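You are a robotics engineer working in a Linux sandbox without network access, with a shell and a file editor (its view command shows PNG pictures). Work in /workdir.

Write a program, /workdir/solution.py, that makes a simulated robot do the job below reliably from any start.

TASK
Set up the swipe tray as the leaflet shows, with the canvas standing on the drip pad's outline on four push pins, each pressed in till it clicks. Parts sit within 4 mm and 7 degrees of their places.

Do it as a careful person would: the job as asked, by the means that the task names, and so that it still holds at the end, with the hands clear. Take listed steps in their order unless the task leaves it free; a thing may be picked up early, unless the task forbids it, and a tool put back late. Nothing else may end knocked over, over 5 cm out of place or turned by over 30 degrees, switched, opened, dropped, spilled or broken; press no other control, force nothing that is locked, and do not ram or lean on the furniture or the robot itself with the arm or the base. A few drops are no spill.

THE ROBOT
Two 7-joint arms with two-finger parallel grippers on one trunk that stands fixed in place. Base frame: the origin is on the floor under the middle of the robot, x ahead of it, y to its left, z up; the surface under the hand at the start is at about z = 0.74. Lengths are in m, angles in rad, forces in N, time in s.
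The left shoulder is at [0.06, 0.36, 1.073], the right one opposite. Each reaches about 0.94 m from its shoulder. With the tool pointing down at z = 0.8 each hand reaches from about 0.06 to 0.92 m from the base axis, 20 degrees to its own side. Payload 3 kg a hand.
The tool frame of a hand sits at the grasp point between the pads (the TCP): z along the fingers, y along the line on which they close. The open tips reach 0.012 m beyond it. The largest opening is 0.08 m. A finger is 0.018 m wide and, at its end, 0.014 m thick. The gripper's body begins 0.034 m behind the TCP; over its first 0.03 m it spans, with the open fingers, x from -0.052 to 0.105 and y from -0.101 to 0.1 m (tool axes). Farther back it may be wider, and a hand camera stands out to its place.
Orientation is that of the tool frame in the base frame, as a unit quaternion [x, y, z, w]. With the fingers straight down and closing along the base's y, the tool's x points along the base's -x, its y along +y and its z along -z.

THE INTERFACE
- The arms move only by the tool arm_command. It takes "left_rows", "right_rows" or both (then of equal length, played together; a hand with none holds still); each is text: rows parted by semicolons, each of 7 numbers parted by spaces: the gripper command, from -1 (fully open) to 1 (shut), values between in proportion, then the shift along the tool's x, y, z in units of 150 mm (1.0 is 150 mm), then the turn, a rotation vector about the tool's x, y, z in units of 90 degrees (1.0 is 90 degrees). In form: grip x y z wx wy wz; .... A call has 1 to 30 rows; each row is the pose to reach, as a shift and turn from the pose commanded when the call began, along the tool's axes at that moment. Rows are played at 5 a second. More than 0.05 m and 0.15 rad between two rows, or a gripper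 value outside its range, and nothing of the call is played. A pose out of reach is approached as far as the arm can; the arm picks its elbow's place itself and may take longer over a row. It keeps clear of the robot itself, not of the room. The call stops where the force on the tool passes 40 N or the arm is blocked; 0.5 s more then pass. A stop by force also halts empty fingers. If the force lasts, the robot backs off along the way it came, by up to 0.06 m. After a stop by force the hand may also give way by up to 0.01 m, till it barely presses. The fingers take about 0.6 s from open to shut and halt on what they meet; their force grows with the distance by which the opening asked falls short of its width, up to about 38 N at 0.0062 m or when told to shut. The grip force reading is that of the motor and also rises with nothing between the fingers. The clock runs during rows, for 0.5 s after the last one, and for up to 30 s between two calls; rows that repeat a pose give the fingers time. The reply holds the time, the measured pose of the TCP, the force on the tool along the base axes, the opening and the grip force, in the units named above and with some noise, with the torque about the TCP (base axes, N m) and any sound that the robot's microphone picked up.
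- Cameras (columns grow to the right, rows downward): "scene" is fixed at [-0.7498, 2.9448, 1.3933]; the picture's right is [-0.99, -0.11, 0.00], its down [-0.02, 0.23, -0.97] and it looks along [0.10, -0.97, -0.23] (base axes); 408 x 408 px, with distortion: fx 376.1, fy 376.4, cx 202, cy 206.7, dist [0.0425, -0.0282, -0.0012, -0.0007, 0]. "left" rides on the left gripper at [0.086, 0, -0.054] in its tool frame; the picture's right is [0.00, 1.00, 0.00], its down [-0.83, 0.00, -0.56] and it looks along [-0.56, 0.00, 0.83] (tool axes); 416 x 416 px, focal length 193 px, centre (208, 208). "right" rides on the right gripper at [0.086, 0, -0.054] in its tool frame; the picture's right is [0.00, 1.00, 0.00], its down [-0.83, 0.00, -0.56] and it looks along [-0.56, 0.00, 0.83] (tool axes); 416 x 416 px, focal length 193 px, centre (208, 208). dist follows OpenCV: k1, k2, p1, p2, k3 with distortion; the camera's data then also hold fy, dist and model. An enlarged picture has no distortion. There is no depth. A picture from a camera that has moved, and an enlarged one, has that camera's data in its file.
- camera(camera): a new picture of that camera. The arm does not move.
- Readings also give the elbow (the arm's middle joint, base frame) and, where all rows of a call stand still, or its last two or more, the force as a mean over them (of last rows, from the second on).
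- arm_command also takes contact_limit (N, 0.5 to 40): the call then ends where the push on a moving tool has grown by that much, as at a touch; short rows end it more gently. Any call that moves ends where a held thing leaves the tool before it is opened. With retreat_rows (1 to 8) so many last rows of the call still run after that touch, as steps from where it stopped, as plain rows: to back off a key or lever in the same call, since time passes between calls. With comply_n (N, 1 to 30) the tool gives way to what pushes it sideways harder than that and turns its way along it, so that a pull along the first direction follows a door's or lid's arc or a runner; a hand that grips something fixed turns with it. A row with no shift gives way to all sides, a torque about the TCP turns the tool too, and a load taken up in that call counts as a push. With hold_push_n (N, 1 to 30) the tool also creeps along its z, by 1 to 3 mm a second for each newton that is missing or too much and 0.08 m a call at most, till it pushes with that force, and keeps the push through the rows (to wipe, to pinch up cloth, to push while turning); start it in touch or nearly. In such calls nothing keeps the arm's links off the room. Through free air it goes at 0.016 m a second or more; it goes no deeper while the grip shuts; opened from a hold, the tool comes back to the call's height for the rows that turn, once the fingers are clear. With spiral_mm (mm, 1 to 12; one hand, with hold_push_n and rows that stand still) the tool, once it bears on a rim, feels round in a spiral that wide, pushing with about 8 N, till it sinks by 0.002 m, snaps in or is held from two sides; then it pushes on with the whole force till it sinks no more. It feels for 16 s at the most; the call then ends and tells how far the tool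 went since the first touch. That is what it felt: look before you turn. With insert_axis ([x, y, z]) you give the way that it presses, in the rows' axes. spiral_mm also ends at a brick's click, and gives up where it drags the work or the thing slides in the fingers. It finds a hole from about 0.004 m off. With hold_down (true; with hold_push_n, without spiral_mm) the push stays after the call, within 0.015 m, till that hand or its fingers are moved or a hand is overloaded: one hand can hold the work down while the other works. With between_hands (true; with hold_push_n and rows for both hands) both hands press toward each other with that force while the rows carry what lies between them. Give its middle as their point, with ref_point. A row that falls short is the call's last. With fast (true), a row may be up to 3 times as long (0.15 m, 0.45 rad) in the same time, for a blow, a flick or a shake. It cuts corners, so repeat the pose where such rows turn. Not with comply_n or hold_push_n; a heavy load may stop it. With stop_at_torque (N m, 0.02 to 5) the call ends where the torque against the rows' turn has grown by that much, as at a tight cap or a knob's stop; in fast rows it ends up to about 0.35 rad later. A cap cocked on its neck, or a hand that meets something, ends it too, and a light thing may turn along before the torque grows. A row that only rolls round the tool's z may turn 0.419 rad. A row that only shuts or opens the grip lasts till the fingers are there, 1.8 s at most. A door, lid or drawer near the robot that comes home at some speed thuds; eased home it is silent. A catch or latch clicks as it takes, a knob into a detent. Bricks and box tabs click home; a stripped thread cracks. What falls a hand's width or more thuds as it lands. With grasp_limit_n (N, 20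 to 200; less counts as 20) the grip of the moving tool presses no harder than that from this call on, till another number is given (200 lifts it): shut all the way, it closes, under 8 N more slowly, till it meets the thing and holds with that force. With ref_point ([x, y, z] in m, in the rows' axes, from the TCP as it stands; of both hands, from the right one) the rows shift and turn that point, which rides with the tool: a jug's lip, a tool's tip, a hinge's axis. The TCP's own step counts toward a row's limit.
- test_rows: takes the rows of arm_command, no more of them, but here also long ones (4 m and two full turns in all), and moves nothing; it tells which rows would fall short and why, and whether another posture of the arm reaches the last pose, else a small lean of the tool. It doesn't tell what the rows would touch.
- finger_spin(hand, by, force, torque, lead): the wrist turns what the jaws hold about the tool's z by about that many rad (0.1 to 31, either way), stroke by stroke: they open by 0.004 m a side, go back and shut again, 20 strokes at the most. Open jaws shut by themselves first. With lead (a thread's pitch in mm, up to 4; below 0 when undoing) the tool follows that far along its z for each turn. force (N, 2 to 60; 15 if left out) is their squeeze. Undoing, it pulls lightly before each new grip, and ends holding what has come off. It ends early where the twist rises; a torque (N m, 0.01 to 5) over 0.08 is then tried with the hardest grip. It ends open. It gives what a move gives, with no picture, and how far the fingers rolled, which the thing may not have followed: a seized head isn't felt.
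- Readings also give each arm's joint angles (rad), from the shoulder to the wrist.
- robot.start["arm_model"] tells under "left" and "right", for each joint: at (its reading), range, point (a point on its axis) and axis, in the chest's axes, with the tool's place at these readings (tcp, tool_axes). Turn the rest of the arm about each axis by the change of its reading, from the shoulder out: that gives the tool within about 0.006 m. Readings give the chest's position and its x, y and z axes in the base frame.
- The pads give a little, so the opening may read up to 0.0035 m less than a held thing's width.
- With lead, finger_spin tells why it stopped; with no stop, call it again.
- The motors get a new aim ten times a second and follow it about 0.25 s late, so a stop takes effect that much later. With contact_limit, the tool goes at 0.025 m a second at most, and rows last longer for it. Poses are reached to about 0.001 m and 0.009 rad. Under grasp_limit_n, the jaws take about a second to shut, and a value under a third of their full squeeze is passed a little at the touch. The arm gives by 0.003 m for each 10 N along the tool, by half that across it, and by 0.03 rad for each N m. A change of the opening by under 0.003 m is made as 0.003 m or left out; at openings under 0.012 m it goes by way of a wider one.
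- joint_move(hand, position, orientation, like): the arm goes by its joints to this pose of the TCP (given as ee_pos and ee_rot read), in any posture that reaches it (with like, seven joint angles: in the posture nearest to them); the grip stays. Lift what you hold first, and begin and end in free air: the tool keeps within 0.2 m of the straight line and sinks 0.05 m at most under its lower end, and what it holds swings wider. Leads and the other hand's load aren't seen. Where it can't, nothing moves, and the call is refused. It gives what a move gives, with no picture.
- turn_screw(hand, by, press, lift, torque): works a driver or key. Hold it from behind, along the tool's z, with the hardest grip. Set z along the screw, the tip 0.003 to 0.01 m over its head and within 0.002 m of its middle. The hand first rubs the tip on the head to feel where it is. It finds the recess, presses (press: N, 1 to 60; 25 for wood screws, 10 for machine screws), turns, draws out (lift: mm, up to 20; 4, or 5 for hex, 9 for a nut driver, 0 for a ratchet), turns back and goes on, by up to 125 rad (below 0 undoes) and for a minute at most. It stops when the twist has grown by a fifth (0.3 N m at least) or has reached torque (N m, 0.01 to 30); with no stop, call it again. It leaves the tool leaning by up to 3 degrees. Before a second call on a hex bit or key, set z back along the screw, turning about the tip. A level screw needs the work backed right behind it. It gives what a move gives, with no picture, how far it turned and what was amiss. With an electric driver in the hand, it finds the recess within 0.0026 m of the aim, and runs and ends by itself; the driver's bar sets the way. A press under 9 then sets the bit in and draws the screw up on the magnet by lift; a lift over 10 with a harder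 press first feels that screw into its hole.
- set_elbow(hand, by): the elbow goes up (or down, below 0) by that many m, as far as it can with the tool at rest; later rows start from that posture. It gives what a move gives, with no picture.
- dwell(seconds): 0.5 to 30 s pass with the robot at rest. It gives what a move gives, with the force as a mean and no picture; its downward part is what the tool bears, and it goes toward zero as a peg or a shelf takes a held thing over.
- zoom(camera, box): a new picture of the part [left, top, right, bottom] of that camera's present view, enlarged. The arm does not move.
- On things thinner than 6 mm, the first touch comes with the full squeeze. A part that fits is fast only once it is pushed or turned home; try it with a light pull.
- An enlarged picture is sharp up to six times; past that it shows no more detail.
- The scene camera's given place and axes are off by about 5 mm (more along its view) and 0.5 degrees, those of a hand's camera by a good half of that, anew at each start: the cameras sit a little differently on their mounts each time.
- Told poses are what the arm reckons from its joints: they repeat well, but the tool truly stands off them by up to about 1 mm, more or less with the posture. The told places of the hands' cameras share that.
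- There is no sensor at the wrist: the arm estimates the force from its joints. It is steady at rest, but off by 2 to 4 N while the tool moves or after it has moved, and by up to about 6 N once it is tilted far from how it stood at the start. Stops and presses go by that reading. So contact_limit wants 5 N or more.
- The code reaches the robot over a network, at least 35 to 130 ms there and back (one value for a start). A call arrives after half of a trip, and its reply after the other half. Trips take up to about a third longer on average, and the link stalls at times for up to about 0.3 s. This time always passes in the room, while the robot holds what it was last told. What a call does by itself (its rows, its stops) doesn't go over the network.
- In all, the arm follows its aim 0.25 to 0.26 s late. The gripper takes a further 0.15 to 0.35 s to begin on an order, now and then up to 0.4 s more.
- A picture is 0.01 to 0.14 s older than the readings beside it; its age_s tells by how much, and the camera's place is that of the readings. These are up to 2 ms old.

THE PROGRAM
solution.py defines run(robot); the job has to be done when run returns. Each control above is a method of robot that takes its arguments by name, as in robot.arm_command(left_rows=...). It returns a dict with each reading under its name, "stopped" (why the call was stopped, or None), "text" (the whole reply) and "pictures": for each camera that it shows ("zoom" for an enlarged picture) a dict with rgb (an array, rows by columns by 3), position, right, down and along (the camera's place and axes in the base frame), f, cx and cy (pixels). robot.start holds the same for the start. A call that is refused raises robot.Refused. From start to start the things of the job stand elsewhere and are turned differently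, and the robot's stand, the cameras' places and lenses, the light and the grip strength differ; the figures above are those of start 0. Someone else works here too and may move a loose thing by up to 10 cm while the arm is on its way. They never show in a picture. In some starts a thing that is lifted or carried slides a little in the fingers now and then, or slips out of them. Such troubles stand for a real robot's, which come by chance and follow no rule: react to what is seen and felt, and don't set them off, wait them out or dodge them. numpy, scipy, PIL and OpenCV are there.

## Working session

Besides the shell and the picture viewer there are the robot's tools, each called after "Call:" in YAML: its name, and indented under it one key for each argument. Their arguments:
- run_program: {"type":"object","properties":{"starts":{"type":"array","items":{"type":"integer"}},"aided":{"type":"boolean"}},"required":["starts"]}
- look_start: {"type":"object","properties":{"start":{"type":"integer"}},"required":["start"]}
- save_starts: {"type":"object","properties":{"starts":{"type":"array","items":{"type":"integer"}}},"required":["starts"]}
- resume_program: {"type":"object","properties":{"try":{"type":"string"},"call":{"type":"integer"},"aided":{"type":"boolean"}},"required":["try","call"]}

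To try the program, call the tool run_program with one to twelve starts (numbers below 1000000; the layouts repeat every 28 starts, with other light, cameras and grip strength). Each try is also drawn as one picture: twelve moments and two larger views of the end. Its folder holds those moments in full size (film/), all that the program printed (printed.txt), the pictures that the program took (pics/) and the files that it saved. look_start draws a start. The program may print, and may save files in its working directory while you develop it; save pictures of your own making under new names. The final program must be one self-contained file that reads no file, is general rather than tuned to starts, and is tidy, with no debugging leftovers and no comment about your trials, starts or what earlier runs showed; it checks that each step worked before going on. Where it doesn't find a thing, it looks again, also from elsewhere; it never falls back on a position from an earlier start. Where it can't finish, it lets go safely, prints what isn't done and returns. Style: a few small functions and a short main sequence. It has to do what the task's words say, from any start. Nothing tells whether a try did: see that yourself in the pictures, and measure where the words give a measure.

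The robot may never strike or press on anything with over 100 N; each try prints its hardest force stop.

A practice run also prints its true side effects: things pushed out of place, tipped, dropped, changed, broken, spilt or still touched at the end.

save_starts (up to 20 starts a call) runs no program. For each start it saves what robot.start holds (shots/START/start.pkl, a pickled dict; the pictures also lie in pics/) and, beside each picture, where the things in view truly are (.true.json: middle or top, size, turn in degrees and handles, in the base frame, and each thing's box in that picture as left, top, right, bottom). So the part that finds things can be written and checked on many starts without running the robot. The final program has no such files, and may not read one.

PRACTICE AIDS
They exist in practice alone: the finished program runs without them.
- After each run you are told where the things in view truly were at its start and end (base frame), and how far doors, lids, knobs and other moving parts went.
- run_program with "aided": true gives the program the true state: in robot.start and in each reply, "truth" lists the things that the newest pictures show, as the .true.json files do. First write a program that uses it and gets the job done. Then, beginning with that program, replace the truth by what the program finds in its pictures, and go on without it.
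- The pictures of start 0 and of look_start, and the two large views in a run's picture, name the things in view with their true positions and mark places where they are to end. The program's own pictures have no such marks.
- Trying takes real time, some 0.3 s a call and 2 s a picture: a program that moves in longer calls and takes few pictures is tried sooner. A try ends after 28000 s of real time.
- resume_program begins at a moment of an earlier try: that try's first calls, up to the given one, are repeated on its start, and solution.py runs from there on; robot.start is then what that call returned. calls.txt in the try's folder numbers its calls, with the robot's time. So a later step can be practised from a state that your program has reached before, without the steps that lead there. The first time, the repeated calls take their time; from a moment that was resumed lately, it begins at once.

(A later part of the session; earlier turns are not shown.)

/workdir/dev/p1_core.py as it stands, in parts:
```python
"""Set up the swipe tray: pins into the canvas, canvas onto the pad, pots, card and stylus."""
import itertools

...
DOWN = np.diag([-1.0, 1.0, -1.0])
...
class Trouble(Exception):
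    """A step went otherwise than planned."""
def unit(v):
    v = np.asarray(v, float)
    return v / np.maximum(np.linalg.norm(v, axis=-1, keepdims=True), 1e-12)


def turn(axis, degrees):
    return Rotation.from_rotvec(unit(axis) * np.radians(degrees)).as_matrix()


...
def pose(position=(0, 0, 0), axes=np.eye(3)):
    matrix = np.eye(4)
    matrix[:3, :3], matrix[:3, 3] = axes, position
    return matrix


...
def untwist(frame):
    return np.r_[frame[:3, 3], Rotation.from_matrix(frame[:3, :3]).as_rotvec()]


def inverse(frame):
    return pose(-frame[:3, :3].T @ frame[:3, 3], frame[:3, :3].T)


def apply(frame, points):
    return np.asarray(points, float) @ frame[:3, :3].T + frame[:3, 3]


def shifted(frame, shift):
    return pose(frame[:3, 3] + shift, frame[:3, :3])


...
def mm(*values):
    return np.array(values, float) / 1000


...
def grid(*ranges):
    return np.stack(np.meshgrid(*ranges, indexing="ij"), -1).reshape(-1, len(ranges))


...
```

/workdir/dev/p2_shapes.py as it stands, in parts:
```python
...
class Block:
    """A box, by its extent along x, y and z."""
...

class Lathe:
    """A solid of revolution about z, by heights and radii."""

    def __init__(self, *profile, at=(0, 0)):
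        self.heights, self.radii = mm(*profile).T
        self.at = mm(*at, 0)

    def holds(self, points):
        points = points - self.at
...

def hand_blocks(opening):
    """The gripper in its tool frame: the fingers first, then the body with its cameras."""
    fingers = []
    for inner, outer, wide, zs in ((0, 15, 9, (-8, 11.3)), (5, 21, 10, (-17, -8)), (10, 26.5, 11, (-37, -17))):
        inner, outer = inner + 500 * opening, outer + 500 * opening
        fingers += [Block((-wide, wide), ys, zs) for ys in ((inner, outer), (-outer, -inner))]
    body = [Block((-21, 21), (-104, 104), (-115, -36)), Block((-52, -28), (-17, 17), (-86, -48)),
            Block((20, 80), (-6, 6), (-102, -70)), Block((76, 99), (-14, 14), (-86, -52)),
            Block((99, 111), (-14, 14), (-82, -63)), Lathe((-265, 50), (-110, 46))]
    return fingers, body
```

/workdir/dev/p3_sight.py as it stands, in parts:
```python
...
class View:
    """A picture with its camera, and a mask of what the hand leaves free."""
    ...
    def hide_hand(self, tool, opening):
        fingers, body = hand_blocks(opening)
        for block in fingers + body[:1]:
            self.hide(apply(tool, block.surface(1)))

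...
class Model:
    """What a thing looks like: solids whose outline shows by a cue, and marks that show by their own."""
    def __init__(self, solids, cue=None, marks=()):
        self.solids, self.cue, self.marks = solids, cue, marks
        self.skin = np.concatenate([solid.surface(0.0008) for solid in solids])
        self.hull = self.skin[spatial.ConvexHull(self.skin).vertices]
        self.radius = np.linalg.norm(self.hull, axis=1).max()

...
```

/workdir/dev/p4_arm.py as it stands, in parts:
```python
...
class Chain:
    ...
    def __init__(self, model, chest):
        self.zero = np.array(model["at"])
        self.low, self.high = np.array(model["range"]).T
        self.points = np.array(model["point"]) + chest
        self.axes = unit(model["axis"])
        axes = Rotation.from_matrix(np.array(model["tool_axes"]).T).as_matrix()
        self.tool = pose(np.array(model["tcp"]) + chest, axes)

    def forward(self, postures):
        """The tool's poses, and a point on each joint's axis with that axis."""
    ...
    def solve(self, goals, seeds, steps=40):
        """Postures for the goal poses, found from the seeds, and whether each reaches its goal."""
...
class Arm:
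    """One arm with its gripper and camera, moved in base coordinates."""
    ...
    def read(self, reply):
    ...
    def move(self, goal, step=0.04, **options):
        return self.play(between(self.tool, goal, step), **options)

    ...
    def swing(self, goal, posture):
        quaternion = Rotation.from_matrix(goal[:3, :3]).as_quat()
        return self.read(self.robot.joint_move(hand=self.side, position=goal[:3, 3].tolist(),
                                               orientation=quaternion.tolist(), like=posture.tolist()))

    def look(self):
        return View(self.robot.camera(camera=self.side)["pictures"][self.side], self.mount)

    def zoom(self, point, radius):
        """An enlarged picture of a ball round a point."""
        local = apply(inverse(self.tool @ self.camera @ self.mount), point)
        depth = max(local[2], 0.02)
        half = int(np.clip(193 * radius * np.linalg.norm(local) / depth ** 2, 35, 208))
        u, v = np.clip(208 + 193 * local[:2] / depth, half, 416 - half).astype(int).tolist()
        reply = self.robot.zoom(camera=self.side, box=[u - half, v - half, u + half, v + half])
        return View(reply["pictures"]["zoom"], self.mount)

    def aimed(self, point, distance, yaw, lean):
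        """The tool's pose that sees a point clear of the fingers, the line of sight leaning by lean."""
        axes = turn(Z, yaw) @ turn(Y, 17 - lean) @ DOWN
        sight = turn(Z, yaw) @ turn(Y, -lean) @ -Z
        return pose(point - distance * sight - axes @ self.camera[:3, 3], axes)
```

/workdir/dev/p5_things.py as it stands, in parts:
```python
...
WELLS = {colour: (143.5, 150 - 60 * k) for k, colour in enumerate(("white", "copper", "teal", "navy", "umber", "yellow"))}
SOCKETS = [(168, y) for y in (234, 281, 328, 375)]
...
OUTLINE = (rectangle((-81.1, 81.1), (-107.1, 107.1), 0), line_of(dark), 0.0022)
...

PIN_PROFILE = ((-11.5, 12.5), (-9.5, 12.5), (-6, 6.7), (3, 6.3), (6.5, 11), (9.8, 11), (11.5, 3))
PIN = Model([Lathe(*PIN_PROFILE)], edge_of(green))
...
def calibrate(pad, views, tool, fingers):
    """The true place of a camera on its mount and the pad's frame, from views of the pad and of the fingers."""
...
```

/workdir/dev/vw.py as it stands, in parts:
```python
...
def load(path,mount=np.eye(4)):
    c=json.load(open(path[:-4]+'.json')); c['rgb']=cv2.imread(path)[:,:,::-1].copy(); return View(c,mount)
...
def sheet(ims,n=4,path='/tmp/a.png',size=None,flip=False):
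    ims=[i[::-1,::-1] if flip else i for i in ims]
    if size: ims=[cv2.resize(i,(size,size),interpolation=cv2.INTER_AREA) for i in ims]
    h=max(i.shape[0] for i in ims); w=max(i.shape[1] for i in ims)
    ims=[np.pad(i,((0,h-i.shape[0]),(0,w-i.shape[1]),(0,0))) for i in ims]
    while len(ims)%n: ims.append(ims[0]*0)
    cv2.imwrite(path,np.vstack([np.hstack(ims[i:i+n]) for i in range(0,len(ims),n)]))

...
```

Call:
run_program:
  starts: [13]
  aided: true

```text
start 13: the program ran to its end; ended at 36 s after 51 calls; force stops 0; side effects: none; picture: runs/011_start13/film.png
truly, at the start (base frame, m): small blank canvas middle [0.44, 0.27, 0.757], turned 0.0 degrees; white paint pot middle [0.54, -0.295, 0.771], turned -90.0 degrees; copper paint pot middle [0.457, -0.313, 0.771], turned 164.0 degrees; teal paint pot middle [0.6, -0.493, 0.762], turned 171.0 degrees; umber paint pot middle [0.455, -0.39, 0.771], turned -90.0 degrees; swipe card middle [0.617, -0.3, 0.787], turned 0.0 degrees; dotting stylus middle [0.615, -0.396, 0.814], turned -90.0 degrees; giant push pin middle [0.627, 0.363, 0.761], turned 52.0 degrees; giant push pin middle [0.595, 0.293, 0.768], turned -90.0 degrees; giant push pin middle [0.595, 0.246, 0.768], turned -90.0 degrees; giant push pin middle [0.613, 0.194, 0.767], turned 43.0 degrees; swipe tray leaflet middle [0.788, -0.085, 0.873], turned -94.0 degrees; swipe tray middle [0.47, -0.035, 0.773], turned -90.0 degrees; swipe board middle [0.485, -0.035, 0.767], turned -90.0 degrees
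truly, at the end (base frame, m): small blank canvas middle [0.442, 0.27, 0.757], turned 0.0 degrees; white paint pot middle [0.54, -0.295, 0.771], turned -90.0 degrees; copper paint pot middle [0.457, -0.313, 0.771], turned 164.0 degrees; teal paint pot middle [0.6, -0.493, 0.762], turned 171.0 degrees; umber paint pot middle [0.455, -0.39, 0.771], turned -90.0 degrees; swipe card middle [0.617, -0.3, 0.787], turned 0.0 degrees; dotting stylus middle [0.615, -0.396, 0.814], turned -90.0 degrees; giant push pin middle [0.528, 0.331, 0.773], turned -90.0 degrees; giant push pin middle [0.53, 0.209, 0.78], turned -90.0 degrees; giant push pin middle [0.635, 0.201, 0.761], turned 18.0 degrees; swipe tray middle [0.47, -0.035, 0.773], turned -90.0 degrees; swipe board middle [0.485, -0.035, 0.767], turned -90.0 degrees; swipe tray leaflet middle [0.788, -0.085, 0.873], turned -94.0 degrees
.0208 45.5 ["left joints allow a turn about the tool's z of: [2.967, -4.189]"]
lift t=26.4 [0.5945 0.2459 0.8389] F [ 0.2  2.  -0.5] w 0.0206 45.0 ["left joints allow a turn about the tool's z of: [2.967, -4.189]"]
[{'name': 'small blank canvas', 'centre': [0.441, 0.271, 0.757], 'size': [0.203, 0.152, 0.017], 'yaw': 0.0, 'tilt': 0, 'foot_top_z': [0.749, 0.766]}]
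[{'name': 'small blank canvas', 'centre': [0.441, 0.271, 0.757], 'size': [0.203, 0.152, 0.017], 'yaw': 0.0, 'tilt': 0, 'foot_top_z': [0.749, 0.766]}] [{'name': 'giant push pin', 'centre': [0.527, 0.331, 0.773], 'size': [0.025, 0.025, 0.033], 'yaw': -90.0, 'tilt': 0, 'foot_top_z': [0.756, 0.789]}, {'name': 'giant push pin', 'centre': [0.528, 0.209, 0.815], 'size': [0.025, 0.025, 0.033], 'yaw': -90.0, 'tilt': 0, 'foot_top_z': [0.798, 0.831]}, {'name': 'giant push pin', 'centre': [0.635, 0.201, 0.761], 'size': [0.025, 0.025, 0.033], 'yaw': 18.0, 'tilt': 94, 'foot_top_z': [0.747, 0.775]}]
above t=28.4 [0.5276 0.2095 0.798 ] F [-0.3 -0.5 -0.2] w 0.0206 45.1 ["left joints allow a turn about the tool's z of: [3.142, -4.014]"]
z 0.030 t=29.2 [0.5289 0.2108 0.7957] F [-0.4  0.7 -0.3] w 0.0206 45.1 ["left joints allow a turn about the tool's z of: [3.142, -4.014]"]
z 0.028 t=30.0 [0.5289 0.2099 0.7934] F [0.1 1.4 0.5] w 0.0206 44.9 ["left joints allow a turn about the tool's z of: [3.142, -4.014]"]
z 0.026 t=30.7 [0.529  0.2097 0.792 ] F [-0.5  2.   3.7] w 0.0206 45.8 ["left joints allow a turn about the tool's z of: [3.142, -4.014]"]
z 0.024 t=31.5 [0.5291 0.2095 0.792 ] F [-3.6 -0.7  9.4] w 0.0208 44.5 ["left joints allow a turn about the tool's z of: [3.142, -4.014]"]
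z 0.022 t=32.3 [0.5291 0.2095 0.7918] F [-7.3 -1.8 21.9] w 0.0208 44.6 ["left joints allow a turn about the tool's z of: [3.142, -4.014]"]
z 0.020 t=33.1 [0.5294 0.2096 0.7918] F [-9.4 -0.8 35.3] w 0.0208 45.1 ["left joints allow a turn about the tool's z of: [3.142, -4.014]"]
open t=34.9 [0.5299 0.21   0.791 ] F [-0.9 -0.1 -0.3] w 0.0498 0.0 ["left joints allow a turn about the tool's z of: [3.142, -4.014]"]
[{'name': 'giant push pin', 'centre': [0.528, 0.331, 0.773], 'size': [0.025, 0.025, 0.033], 'yaw': -90.0, 'tilt': 0, 'foot_top_z': [0.756, 0.789]}, {'name': 'giant push pin', 'centre': [0.53, 0.209, 0.78], 'size': [0.025, 0.025, 0.033], 'yaw': -90.0, 'tilt': 0, 'foot_top_z': [0.764, 0.797]}, {'name': 'giant push pin', 'centre': [0.635, 0.201, 0.761], 'size': [0.025, 0.025, 0.033], 'yaw': 18.0, 'tilt': 94, 'foot_top_z': [0.747, 0.775]}]
```

```bash
cd /workdir; cut -c1-260 runs/011_start13/printed.txt | sed 's/"left joints allow[^"]*"//' | head -30; python3 - <<'E'
from dev.vw import *
o=pickle.load(open('runs/011_start13/o.pkl','rb'))
sheet([bgr(mk(d)) for d in o],6,size=300,flip=True)
E
```

```text
at t=5.1 [0.596  0.2926 0.7792] F [-0.9 -0.1  1.7] w 0.0500 0.0 []
grip t=6.4 [0.5959 0.2925 0.779 ] F [-0.9 -0.4  1.4] w 0.0208 45.3 []
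lift t=7.4 [0.5957 0.2933 0.8391] F [-0.5 -0.3 -0.2] w 0.0208 44.6 []
[{'name': 'small blank canvas', 'centre': [0.44, 0.27, 0.757], 'size': [0.203, 0.152, 0.017], 'yaw': 0.0, 'tilt': 0, 'foot_top_z': [0.749, 0.766]}]
[{'name': 'small blank canvas', 'centre': [0.44, 0.27, 0.757], 'size': [0.203, 0.152, 0.017], 'yaw': 0.0, 'tilt': 0, 'foot_top_z': [0.749, 0.766]}] [{'name': 'giant push pin', 'centre': [0.627, 0.363, 0.761], 'size': [0.025, 0.025, 0.033], 'yaw': 52.0, 'tilt':
above t=9.5 [0.5266 0.3305 0.7977] F [1.3 0.3 0.4] w 0.0208 45.4 []
z 0.030 t=10.3 [0.5266 0.331  0.7951] F [0.1 2.  1.6] w 0.0208 45.1 []
z 0.028 t=11.0 [0.5264 0.3309 0.7934] F [-0.1  2.4  0.3] w 0.0208 45.0 []
z 0.026 t=12.0 [0.5266 0.3311 0.7919] F [-0.8  2.6  3.1] w 0.0208 44.5 []
z 0.024 t=12.8 [0.5266 0.3311 0.791 ] F [0.  2.6 4.4] w 0.0208 45.4 []
z 0.022 t=13.5 [0.5266 0.3306 0.789 ] F [-3.5  1.9  7.6] w 0.0208 45.1 []
z 0.020 t=14.3 [0.5265 0.3309 0.7876] F [-3.8  0.8 13.4] w 0.0208 45.0 []
z 0.018 t=15.0 [0.5266 0.3308 0.7856] F [-3.5  0.1 18. ] w 0.0208 45.2 []
z 0.016 t=15.8 [0.5266 0.3306 0.7828] F [-3.9 -0.1 22.3] w 0.0208 45.4 [, 'heard: snap']
z 0.014 t=16.5 [0.5269 0.3307 0.7828] F [-6.5  0.1 30.4] w 0.0208 45.3 []
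open t=18.1 [0.5276 0.3313 0.782 ] F [-0.5  1.3  0.2] w 0.0498 0.0 []
[{'name': 'giant push pin', 'centre': [0.627, 0.363, 0.761], 'size': [0.025, 0.025, 0.033], 'yaw': 52.0, 'tilt': 94, 'foot_top_z': [0.744, 0.777]}, {'name': 'giant push pin', 'centre': [0.527, 0.331, 0.773], 'size': [0.025, 0.025, 0.033], 'yaw': -90.0, 'tilt':
at t=22.9 [0.594  0.2463 0.7792] F [-1.5 -0.3 -0.6] w 0.0498 0.0 []
grip t=25.5 [0.5946 0.2456 0.7791] F [-1.1  0.6  0.8] w 0.0208 45.5 []
lift t=26.4 [0.5945 0.2459 0.8389] F [ 0.2  2.  -0.5] w 0.0206 45.0 []
[{'name': 'small blank canvas', 'centre': [0.441, 0.271, 0.757], 'size': [0.203, 0.152, 0.017], 'yaw': 0.0, 'tilt': 0, 'foot_top_z': [0.749, 0.766]}]
[{'name': 'small blank canvas', 'centre': [0.441, 0.271, 0.757], 'size': [0.203, 0.152, 0.017], 'yaw': 0.0, 'tilt': 0, 'foot_top_z': [0.749, 0.766]}] [{'name': 'giant push pin', 'centre': [0.527, 0.331, 0.773], 'size': [0.025, 0.025, 0.033], 'yaw': -90.0, 'til
above t=28.4 [0.5276 0.2095 0.798 ] F [-0.3 -0.5 -0.2] w 0.0206 45.1 []
z 0.030 t=29.2 [0.5289 0.2108 0.7957] F [-0.4  0.7 -0.3] w 0.0206 45.1 []
z 0.028 t=30.0 [0.5289 0.2099 0.7934] F [0.1 1.4 0.5] w 0.0206 44.9 []
z 0.026 t=30.7 [0.529  0.2097 0.792 ] F [-0.5  2.   3.7] w 0.0206 45.8 []
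z 0.024 t=31.5 [0.5291 0.2095 0.792 ] F [-3.6 -0.7  9.4] w 0.0208 44.5 []
z 0.022 t=32.3 [0.5291 0.2095 0.7918] F [-7.3 -1.8 21.9] w 0.0208 44.6 []
z 0.020 t=33.1 [0.5294 0.2096 0.7918] F [-9.4 -0.8 35.3] w 0.0208 45.1 []
open t=34.9 [0.5299 0.21   0.791 ] F [-0.9 -0.1 -0.3] w 0.0498 0.0 []
```

View /tmp/a.png

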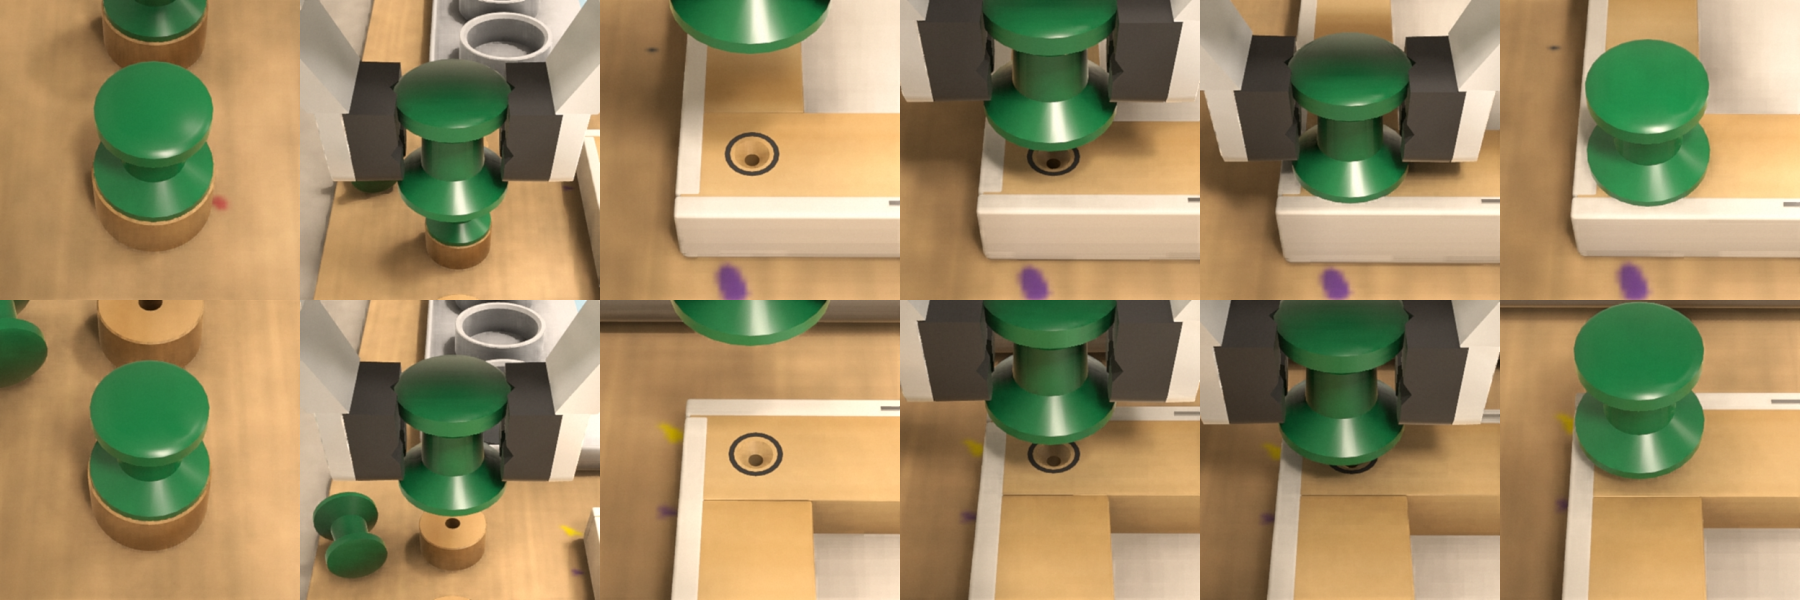

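```bash
cd /workdir
python3 - <<'E'
import pickle,numpy as np
np.set_printoptions(precision=3,suppress=True,linewidth=200)
s=pickle.load(open('shots/13/start.pkl','rb'))
for k in ('left','right'):
    m=s['arm_model'][k]
    for kk in m: print(k,kk,np.array(m[kk]).tolist())
E
```

```text
left at [0.14067, 0.01676, 0.08744, 2.1286, -0.00175, 0.99693, 0.22881]
left range [[-2.86234, 2.86234], [-1.72788, 1.72788], [-2.86234, 2.86234], [0.10472, 3.03687], [-2.86234, 2.86234], [-0.57596, 3.12414], [-3.64774, 2.07694]]
left point [[0.06, 0.36, 0.0], [0.06, 0.36, 0.0], [0.0652, 0.3593, 0.316], [0.1456, 0.3406, 0.3146], [0.5032, 0.2574, 0.1752], [0.5032, 0.2574, 0.1752], [0.5889, 0.2374, 0.0681]]
left axis [[0.0, 0.0, -1.0], [0.1403, 0.9901, 0.0], [-0.0166, 0.0024, -0.9999], [0.2262, 0.9741, -0.0015], [-0.8175, 0.1906, 0.5434], [0.227, 0.9739, -0.0001], [0.0006, -0.0001, 1.0]]
left slides [False, False, False, False, False, False, False]
left tcp [0.5888, 0.2374, -0.0319]
left tool_axes [[-1.0, 0.0002, 0.0006], [0.0002, 1.0, 0.0001], [-0.0006, 0.0001, -1.0]]
right at [0.0459, -0.02443, 0.02688, 2.1204, 0.00175, 1.04528, 0.0747]
right range [[-2.86234, 2.86234], [-1.72788, 1.72788], [-2.86234, 2.86234], [0.10472, 3.03687], [-2.86234, 2.86234], [-0.57596, 3.12414], [-3.64774, 2.07694]]
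right point [[0.06, -0.36, 0.0], [0.06, -0.36, 0.0], [0.0523, -0.3604, 0.3159], [0.1345, -0.3544, 0.3179], [0.5072, -0.3273, 0.1968], [0.5072, -0.3273, 0.1968], [0.595, -0.3209, 0.0898]]
right axis [[0.0, 0.0, 1.0], [-0.0459, 0.9989, 0.0], [-0.0244, -0.0011, 0.9997], [-0.0727, 0.9974, -0.0007], [0.863, 0.0625, -0.5013], [-0.0718, 0.9974, 0.0009], [0.0003, 0.0009, -1.0]]
right slides [False, False, False, False, False, False, False]
right tcp [0.595, -0.3208, -0.0102]
right tool_axes [[-1.0, 0.0029, -0.0003], [0.0029, 1.0, 0.0009], [0.0003, 0.0009, -1.0]]
```

```bash
cd /workdir; python3 - <<'E'
from dev.vw import *
ims=[]
for n in (2,3,7,9,11,16,20,24):
    ims.append(cv2.imread(f'shots/{n}/pics/000_left.png'))
sheet(ims,4,flip=True)
E
```

```text
(no output)
```

View /tmp/a.png

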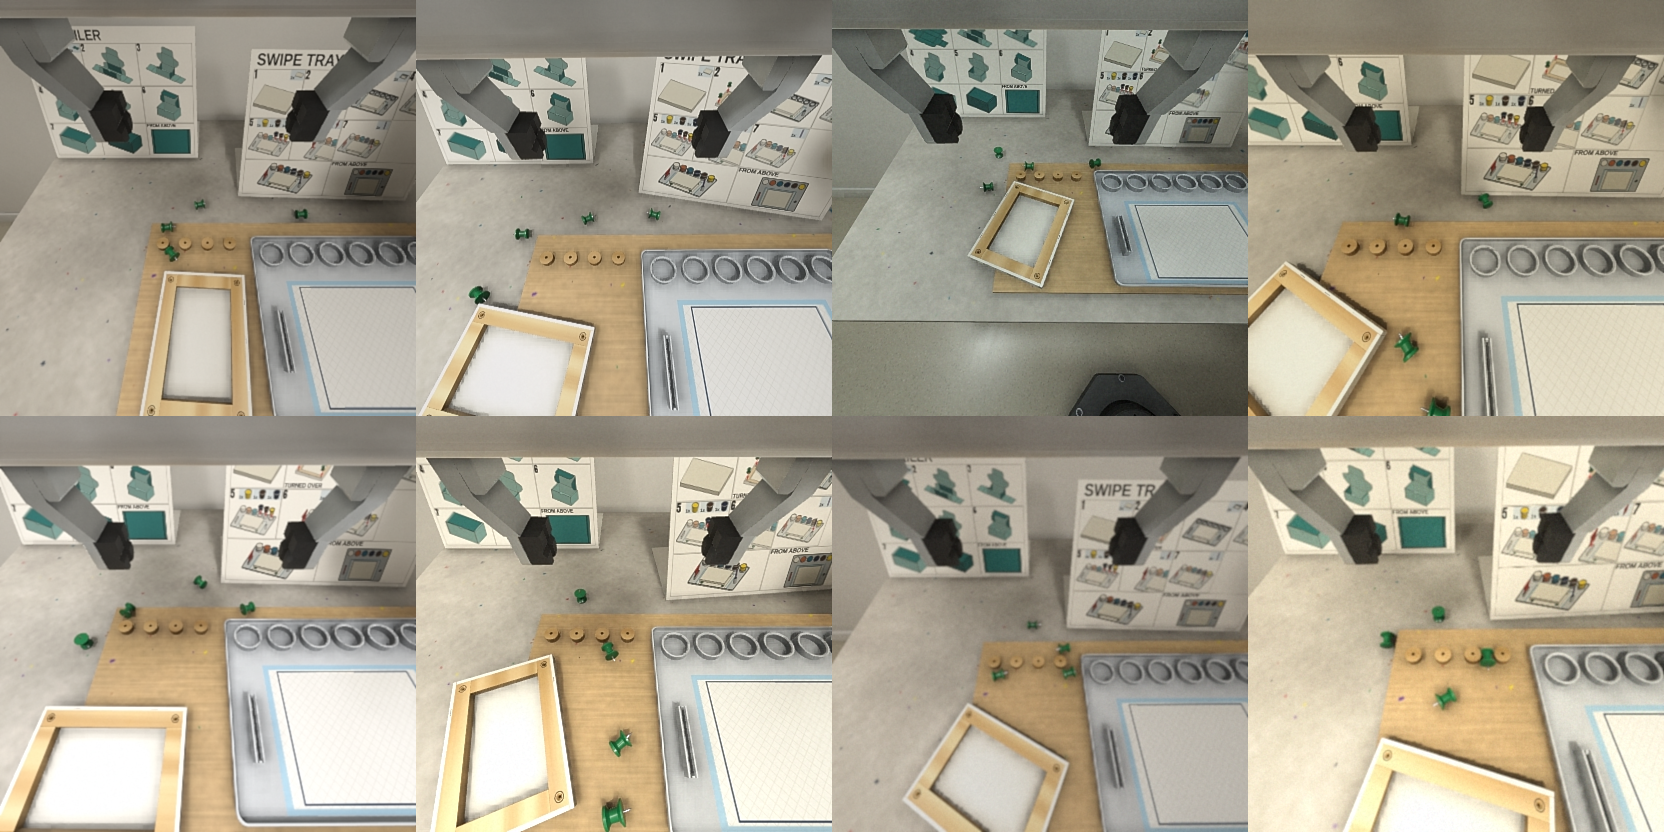

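```bash
cd /workdir; python3 - <<'E'
import re
p='dev/p2_shapes.py'; s=open(p).read()
s=s.replace('''class Lathe:''','''class Ridge(Block):
    """A box that narrows along x to a ridge at its top."""

    def surface(self, step):
        points = super().surface(step)
        points[:, 0] *= 1 - points[:, 2] / self.high[2]
        return points


class Lathe:''')
open(p,'w').write(s)
p='dev/p3_sight.py'; s=open(p).read()
s=s.replace('''        self.skin = np.concatenate([solid.surface(0.0008) for solid in solids])
        self.hull = self.skin[spatial.ConvexHull(self.skin).vertices]
''','''        self.skin, coarse = (skin_of(solids, step) for step in (0.002, 0.005))
        self.hull = coarse[spatial.ConvexHull(coarse).vertices]
''')
open(p,'w').write(s)
p='dev/p2_shapes.py'; s=open(p).read()
s=s.replace('''def hand_blocks''','''def skin_of(solids, step):
    return np.concatenate([solid.surface(step) for solid in solids])


def hand_blocks''')
open(p,'w').write(s)
p='dev/p4_arm.py'; s=open(p).read()
s=s.replace('''        self.points = np.array(model["point"]) + chest
''','''        self.low[3] = 0.55
        self.points = np.array(model["point"]) + chest
''')
s=s.replace('''    def look(self):
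        return View(self.robot.camera(camera=self.side)["pictures"][self.side], self.mount)
''','''    def view(self, picture):
        view = View(picture, self.mount)
        view.hide_hand(self.tool, self.width)
        return view

    def look(self):
        return self.view(self.robot.camera(camera=self.side)["pictures"][self.side])
''')
s=s.replace('''        return View(reply["pictures"]["zoom"], self.mount)
''','''        return self.view(reply["pictures"]["zoom"])
''')
s+='''
    def postures(self, goals, ground):
        """The easiest posture for each goal and its cost, which is endless where there is none."""
        seeds = np.array([self.posture] + [[0, 0, 0, 2, 0, 1, roll] for roll in (-2.6, -0.8, 1)])
        found, reached = self.chain.solve(np.repeat(goals, len(seeds), 0), np.tile(seeds, (len(goals), 1)))
        strain = (2 * found - self.chain.low - self.chain.high) / (self.chain.high - self.chain.low)
        costs = 2 * (strain ** 12).sum(1) + 0.3 * (found[:, [2, 4]] ** 2).sum(1) ** 0.5
        costs += 0.1 * np.linalg.norm(found - self.posture, axis=1)
        costs = np.where(reached & ground.clears(self.links(found), 8, 0.008), costs, np.inf).reshape(len(goals), -1)
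        return found.reshape(len(goals), -1, 7)[np.arange(len(goals)), costs.argmin(1)], costs.min(1)

    def links(self, postures):
        """Points round the forearm and the wrist."""
        joints = self.chain.forward(postures)[1]
        centres = np.linspace(joints[:, 3], joints[:, 4], 6, axis=1)
        ball = 0.07 * unit(grid(*[(-1, 0, 1)] * 3))
        return (centres[:, :, None] + ball).reshape(len(postures), -1, 3)

    def travel(self, goal, posture, ground, load=np.zeros((0, 3))):
        """Go to the goal over the top of all things: up, across by the joints, and down."""
        points = np.concatenate([*hand_points(self.width), load])
        for level in min(goal[2, 3], self.tool[2, 3]) + mm(0, 40, 80, 130, 190, 260):
            ends = np.array([shifted(end, max(level - end[2, 3], 0) * Z) for end in (self.tool, goal)])
            postures, reached = self.chain.solve(ends, [self.posture, posture])
            way = np.linspace(*postures, 40)
            swept = np.concatenate([carried(self.chain.forward(way)[0], points), self.links(way)], 1)
            if reached.all() and ground.clears(swept, 16, 0.016).all():
                break
        else:
            raise Trouble(f"the {self.side} arm finds no free way")
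        self.reach(ends[0])
        try:
            self.swing(ends[1], postures[1])
        except self.robot.Refused:
            print('refused')
        self.reach(goal)

    def reach(self, goal, **options):
        """Move straight to the goal, which has to be reached."""
        def missed(metres, radians):
            off = untwist(inverse(self.tool) @ goal)
            return np.linalg.norm(off[:3]) > metres or np.linalg.norm(off[3:]) > radians
        if missed(0.002, 0.015) and (self.move(goal, **options) or missed(0.005, 0.04)):
            raise Trouble(f"the {self.side} hand was held up: {self.reply['stopped']}")
'''
open(p,'w').write(s)
E
cat > dev/p4b_ground.py <<'E'


# ---------------------------------------------------------------- room to move

@functools.cache
def hand_points(opening):
    fingers, body = hand_blocks(opening)
    return skin_of(fingers, 0.004), skin_of(body, 0.01)


def carried(frames, points):
    return points @ frames[:, :3, :3].transpose(0, 2, 1) + frames[:, None, :3, 3]


class Ground:
    """A map of the height of all things, in cells of 1 mm, widened by several margins."""
    CORNER, SIZE = np.array([0.1, -0.9]), np.array([1100, 1800])
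    MARGINS = ((2, 4), (4, 8), (8, 16))

    def __init__(self, things, table):
        heights = np.full(self.SIZE, table, np.float32)
        for thing in things:
            points = apply(thing.frame, thing.model.skin).astype(np.float32)
            np.maximum.at(heights, self.cells(points), points[:, 2])
        self.layers = {}
        for margin in range(1, 17):
            shape = cv2.MORPH_RECT if margin % 2 else cv2.MORPH_CROSS
            heights = cv2.dilate(heights, cv2.getStructuringElement(shape, (3, 3)))
            if margin in (2, 4, 8, 16):
                self.layers[margin] = heights

    def cells(self, points):
        cells = np.clip(((points[..., :2] - self.CORNER) * 1000).astype(int), 0, self.SIZE - 1)
        return cells[..., 0], cells[..., 1]

    def clears(self, points, margin, above):
        return (points[..., 2] > self.layers[margin][self.cells(points)] + above).all(-1)

    def room(self, tools, width):
        """For each pose of a hand round a thing that wide: the margin (mm) left to its fingers, 0 if none."""
        room = np.zeros(len(tools), int)
        trying = np.arange(len(tools))
        for near, far in self.MARGINS:
            fingers, body = hand_points(opening_for(width, near))
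            trying = trying[self.clears(carried(tools[trying], fingers), near, 0.0015)]
            trying = trying[self.clears(carried(tools[trying], body), far, far / 1000)]
            room[trying] = near
        return room


def opening_for(width, margin):
    return min(width + (2 * margin + 5) / 1000, 0.08)
E
sed -i 's/^import itertools/import functools\nimport itertools/' dev/p1_core.py
python3 - <<'E'
p='/workdir/dev/p5_things.py'; s=open(p).read()
s=s.replace('''PIN_PROFILE =''','''BOARD = Model([Block((-107, 223), (-410, 410), (-12.8, -3.8)), Block((-97, 183), (-190, 190), (-3.8, 0)),
               *[Block((x - 2, x + 2), (-190, 190), (0, 12)) for x in (-95, 181)],
               *[Block((-97, 183), (y - 2, y + 2), (0, 12)) for y in (-188, 188)],
               Block((-40, 40), (152.5, 163.5), (0, 22)), Lathe((0, 10), (45, 10), at=(0, -158)),
               Block((181, 197), (-292, -238), (-3.8, 12)), Lathe((-3.8, 10), (41, 10), at=(188, -361)),
               *[Lathe((0, 24.3), (14, 24.3), at=well) for well in WELLS.values()],
               *[Lathe((-3.8, 12.7), (9, 12.7), at=socket) for socket in SOCKETS]], marks=[OUTLINE])
LEAFLET = Model([Ridge((-96, 96), (-210, 210), (0, 265))])


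class Thing:
    def __init__(self, name, model, frame):
        self.name, self.model, self.frame = name, model, frame


PIN_PROFILE =''')
open(p,'w').write(s)
E
cat > dev/t1.py <<'E'
import pickle,time
np.set_printoptions(precision=4,suppress=True,linewidth=200)
def slim(v):
    d=dict(vars(v)); d['rgb']=d['rgb'].astype(np.uint8); return d
def alltruth(robot,reply,known):
    return reply.get('truth',[])
def look_from(A,ground,point,dist,opts):
    goals=np.array([A.aimed(point,dist,y,l) for y,l in opts])
    q,c=A.postures(goals,ground)
    pts=np.concatenate(hand_points(0.08))
    c=np.where(ground.clears(carried(goals,pts),16,0.02),c,np.inf)
    for k in range(len(opts)):
        if np.isfinite(c[k]):
            A.travel(goals[k],q[k],ground); return True
    print('no look',point,opts); return False
def run(robot):
    L,R=Arm(robot,'left'),Arm(robot,'right')
    tr=robot.start['truth']
    tray=np.array([t for t in tr if t['name']=='swipe tray'][0]['centre']); pad=pose([tray[0]-0.043,tray[1],0.7528])
    lf=[t for t in tr if 'leaflet' in t['name']][0]
    things=[Thing('board',BOARD,pad),Thing('l',LEAFLET,pose([*lf['centre'][:2],0.74],turn(Z,lf['yaw']+90))),Thing('m',LEAFLET,pose([tray[0]+0.38,tray[1]+0.42,0.74])),
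        Thing('all',Model([Block((-150,260),(-560,560),(0,50)),Block((170,200),(-380,-230),(0,130))]),pad)]
    ground=Ground(things,0.74)
    out={'truth':tr}
    home={'left':pose([0.35,0.52,1.1],DOWN),'right':pose([0.35,-0.52,1.1],DOWN)}
    def park(A):
        q,c=A.postures(home[A.side][None],ground); A.travel(home[A.side],q[0],ground)
    park(R)
    def truth(A): return robot.camera(camera=A.side)['truth']
    for A,s in ((L,1),(R,-1)):
        o=out[A.side]={}
        P=pad[:3,3]
        vs=[]
        for yaw,lean,d in ((0,0,0.36),(-70*s,40,0.3),(50*s,35,0.3)):
            if look_from(A,ground,P,d,[(yaw,lean),(yaw*0.7,lean*0.7)]): vs.append(A.zoom(P,0.15))
        g=pose(P+[0,0,0.11],turn(Y,45)@DOWN); q,c=A.postures(g[None],ground); A.travel(g,q[0],ground)
        f=A.zoom(A.tool[:3,3],0.06); f.free[:]=1
        A.mount,pd,rms=calibrate(pad,vs,A.tool,f)
        print(A.side,'mount',untwist(A.mount)*1000,'pad',untwist(pd),rms)
        o['cal']=[slim(v) for v in vs+[f]]; o['tool']=A.tool; o['mount']=A.mount; o['pad']=pd
        o['survey']=[]
        C=P+[0.07,0.29*s,0]
        for yaw,lean in ((0,0),(-60*s,25)):
            if look_from(A,ground,C,0.45,[(yaw,lean)]): o['survey'].append(slim(A.zoom(C,0.28)))
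        C=P+[0.33,0.2*s,0.08]
        if look_from(A,ground,C,0.55,[(0,35)]):
            r=robot.camera(camera=A.side); o['wide']=slim(A.view(r['pictures'][A.side])); o['truth']=r['truth']
        o['close']=[]
        for t in o.get('truth',[]):
            c=np.array(t['centre'])
            if (c[1]-P[1])*s<0 or 'swipe tray' in t['name'] or 'board' in t['name']: continue
            if 'pot' in t['name'] and t['tilt']<10 and t['name'][0] not in 'wn': continue
            rad,d={'small':(0.14,0.28),'dotti':(0.09,0.22)}.get(t['name'][:5],(0.06,0.2))
            vs=[]
            for sg in (1,-1):
                if look_from(A,ground,c,d,[(sg*60,28),(sg*45,32),(sg*30,40),(sg*15,45)]): vs.append(slim(A.zoom(c,rad)))
            o['close'].append((t,vs))
        park(A)
    pickle.dump(out,open('o.pkl','wb'))
E
cat dev/p[0-9]*.py dev/t1.py > solution.py; python3 -c "
import time;t=time.time()
exec(open('solution.py').read());print(time.time()-t)
t=time.time();g=Ground([Thing('b',BOARD,pose([.5,0,.75])),Thing('l',LEAFLET,pose([.8,0,.74]))],.74);print(time.time()-t,len(BOARD.skin),len(LEAFLET.skin),[len(x) for x in hand_points(.08)])"
```

```text
0.5503034591674805
0.09190845489501953 231102 123478 [1160, 1987]
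```

Call:
run_program:
  starts: [2,7]
  aided: true

```text
start 2: the program ran to its end; ended at 129 s after 73 calls; force stops 0; side effects: none; picture: runs/012_start2/film.png
truly, at the start (base frame, m): small blank canvas middle [0.43, 0.257, 0.757], turned 177.0 degrees; white paint pot middle [0.553, -0.274, 0.771], turned -72.0 degrees; copper paint pot middle [0.455, -0.295, 0.771], turned -90.0 degrees; teal paint pot middle [0.512, -0.364, 0.771], turned -172.0 degrees; navy paint pot middle [0.37, -0.295, 0.771], turned -90.0 degrees; umber paint pot middle [0.501, -0.496, 0.761], turned 174.0 degrees; yellow paint pot middle [0.423, -0.397, 0.771], turned 106.0 degrees; swipe card middle [0.617, -0.3, 0.787], turned 0.0 degrees; dotting stylus middle [0.614, -0.396, 0.814], turned -90.0 degrees; giant push pin middle [0.701, 0.261, 0.752], turned 10.0 degrees; giant push pin middle [0.568, 0.316, 0.761], turned -35.0 degrees; giant push pin middle [0.673, 0.021, 0.752], turned 1.0 degrees; giant push pin middle [0.633, 0.331, 0.761], turned 173.0 degrees; swipe tray middle [0.47, -0.035, 0.773], turned -90.0 degrees; swipe board middle [0.485, -0.035, 0.767], turned -90.0 degrees; swipe tray leaflet middle [0.82, -0.046, 0.873], turned -92.0 degrees
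truly, at the end (base frame, m): small blank canvas middle [0.43, 0.257, 0.757], turned 177.0 degrees; white paint pot middle [0.553, -0.274, 0.771], turned -72.0 degrees; copper paint pot middle [0.455, -0.295, 0.771], turned -90.0 degrees; teal paint pot middle [0.512, -0.364, 0.771], turned -172.0 degrees; navy paint pot middle [0.37, -0.295, 0.771], turned -90.0 degrees; umber paint pot middle [0.501, -0.496, 0.761], turned 174.0 degrees; yellow paint pot middle [0.423, -0.397, 0.771], turned 106.0 degrees; swipe card middle [0.617, -0.3, 0.787], turned 0.0 degrees; dotting stylus middle [0.614, -0.396, 0.814], turned -90.0 degrees; giant push pin middle [0.701, 0.261, 0.752], turned 10.0 degrees; giant push pin middle [0.568, 0.316, 0.761], turned -35.0 degrees; giant push pin middle [0.673, 0.021, 0.752], turned 1.0 degrees; giant push pin middle [0.633, 0.331, 0.761], turned 173.0 degrees
left mount [ 0.3636 -3.2786  5.0409  0.6703  5.3559 -1.6208] pad [ 0.4274 -0.0353  0.7535 -0.     -0.      0.0031] 9.573562720887395e-05
right mount [ 1.3194 -2.1225 -0.0811 -1.9001  1.0181 -0.2077] pad [ 0.4272 -0.0352  0.7531 -0.      0.     -0.0017] 6.336511007662003e-05
no look [ 0.37  -0.295  0.771] [(60, 28), (45, 32), (30, 40), (15, 45)]
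no look [ 0.37  -0.295  0.771] [(-60, 28), (-45, 32), (-30, 40), (-15, 45)]

start 7: the program ran to its end; ended at 142 s after 81 calls; force stops 0; side effects: none; picture: runs/012_start7/film.png
truly, at the start (base frame, m): small blank canvas middle [0.547, 0.37, 0.757], turned -21.0 degrees; white paint pot middle [0.796, -0.344, 0.762], turned -15.0 degrees; copper paint pot middle [0.51, -0.235, 0.771], turned -157.0 degrees; teal paint pot middle [0.653, -0.238, 0.771], turned -180.0 degrees; navy paint pot middle [0.433, -0.264, 0.771], turned -89.0 degrees; umber paint pot middle [0.536, -0.441, 0.761], turned -144.0 degrees; yellow paint pot middle [0.394, -0.439, 0.761], turned -16.0 degrees; swipe card middle [0.717, -0.25, 0.787], turned 0.0 degrees; dotting stylus middle [0.714, -0.346, 0.814], turned -90.0 degrees; giant push pin middle [0.661, 0.474, 0.752], turned 16.0 degrees; giant push pin middle [0.725, 0.375, 0.761], turned -12.0 degrees; giant push pin middle [0.736, 0.2, 0.761], turned -147.0 degrees; giant push pin middle [0.787, 0.459, 0.756], turned 32.0 degrees; swipe tray middle [0.57, 0.015, 0.773], turned -90.0 degrees; swipe board middle [0.585, 0.015, 0.767], turned -90.0 degrees; swipe tray leaflet middle [0.923, -0.013, 0.873], turned -91.0 degrees
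truly, at the end (base frame, m): small blank canvas middle [0.547, 0.37, 0.757], turned -21.0 degrees; white paint pot middle [0.796, -0.344, 0.762], turned -15.0 degrees; copper paint pot middle [0.51, -0.235, 0.771], turned -157.0 degrees; teal paint pot middle [0.653, -0.238, 0.771], turned -180.0 degrees; navy paint pot middle [0.433, -0.264, 0.771], turned -89.0 degrees; umber paint pot middle [0.536, -0.441, 0.761], turned -144.0 degrees; yellow paint pot middle [0.394, -0.439, 0.761], turned -16.0 degrees; swipe card middle [0.717, -0.25, 0.787], turned 0.0 degrees; dotting stylus middle [0.714, -0.346, 0.814], turned -90.0 degrees; giant push pin middle [0.661, 0.474, 0.752], turned 16.0 degrees; giant push pin middle [0.725, 0.375, 0.761], turned -12.0 degrees; giant push pin middle [0.736, 0.2, 0.761], turned -147.0 degrees; giant push pin middle [0.787, 0.459, 0.756], turned 32.0 degrees
left mount [-2.7408 -2.9722  0.9753  4.8915  5.1755 -8.8651] pad [ 0.5269  0.0146  0.7531 -0.      0.      0.0045] 5.949721686315204e-05
right mount [0.4091 0.5339 0.6132 3.5866 0.8345 7.163 ] pad [ 0.5269  0.0143  0.7533 -0.      0.     -0.003 ] 0.0001481112921919895
```

```bash
cd /workdir; python3 - <<'E'
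from dev.vw import *
ims=[]
for n in (2,7):
    o=pickle.load(open(f'runs/012_start{n}/o.pkl','rb'))
    for s in ('left','right'):
        ims+=[bgr(mk(d)) for d in o[s]['survey']+[o[s]['wide']]]
sheet(ims,6,flip=True,size=330)
E
```

```text
(no output)
```

View /tmp/a.png

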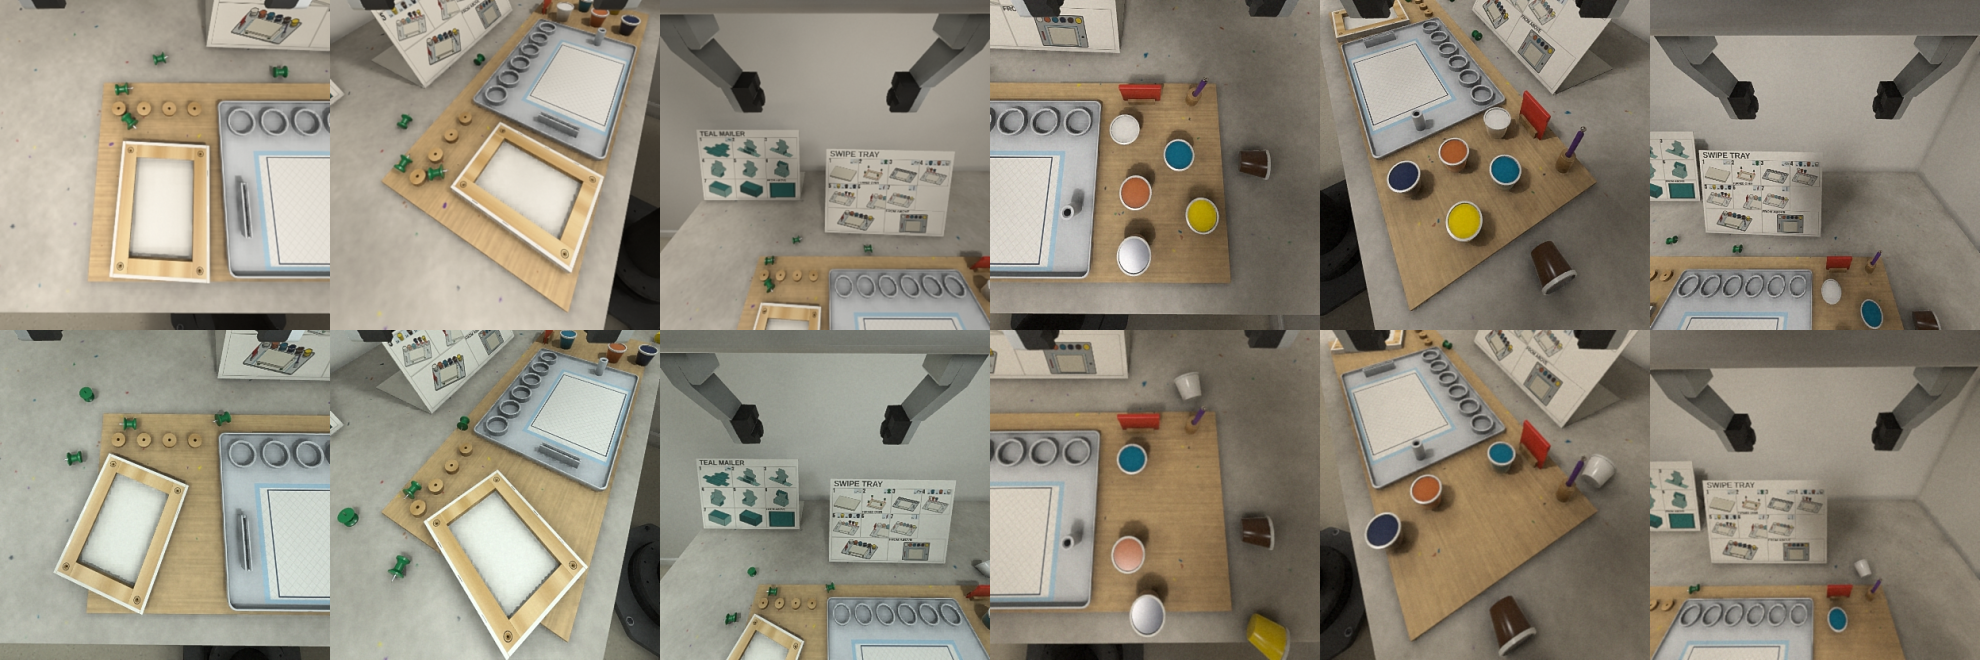

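```bash
cd /workdir; python3 - <<'E'
from dev.vw import *
ims=[]
for n in (2,7):
    o=pickle.load(open(f'runs/012_start{n}/o.pkl','rb'))
    for s in ('left','right'):
        for t,vs in o[s]['close']:
            print(n,t['name'],t['centre'],t['tilt'],t['yaw'],len(vs))
            ims+=[bgr(mk(d)) for d in vs]
sheet(ims,8,flip=True,size=240)
E
```

```text
2 small blank canvas [0.43, 0.257, 0.757] 0 177.0 2
2 giant push pin [0.701, 0.261, 0.752] 94 10.0 2
2 giant push pin [0.568, 0.316, 0.761] 94 -35.0 2
2 giant push pin [0.673, 0.021, 0.752] 94 1.0 2
2 giant push pin [0.633, 0.331, 0.761] 94 173.0 2
2 white paint pot [0.553, -0.274, 0.771] 0 -72.0 2
2 navy paint pot [0.37, -0.295, 0.771] 0 -90.0 0
2 umber paint pot [0.501, -0.496, 0.761] 80 174.0 2
2 swipe card [0.617, -0.3, 0.787] 3 0.0 2
2 dotting stylus [0.614, -0.396, 0.814] 1 -90.0 2
7 small blank canvas [0.547, 0.37, 0.757] 0 -21.0 2
7 giant push pin [0.661, 0.474, 0.752] 94 16.0 2
7 giant push pin [0.725, 0.375, 0.761] 94 -12.0 2
7 giant push pin [0.736, 0.2, 0.761] 94 -147.0 2
7 giant push pin [0.787, 0.459, 0.756] 180 32.0 2
7 white paint pot [0.796, -0.344, 0.762] 80 -15.0 2
7 navy paint pot [0.433, -0.264, 0.771] 0 -89.0 2
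7 umber paint pot [0.536, -0.441, 0.761] 80 -144.0 2
7 yellow paint pot [0.394, -0.439, 0.761] 80 -16.0 2
7 swipe card [0.717, -0.25, 0.787] 3 0.0 2
7 dotting stylus [0.714, -0.346, 0.814] 1 -90.0 2
```

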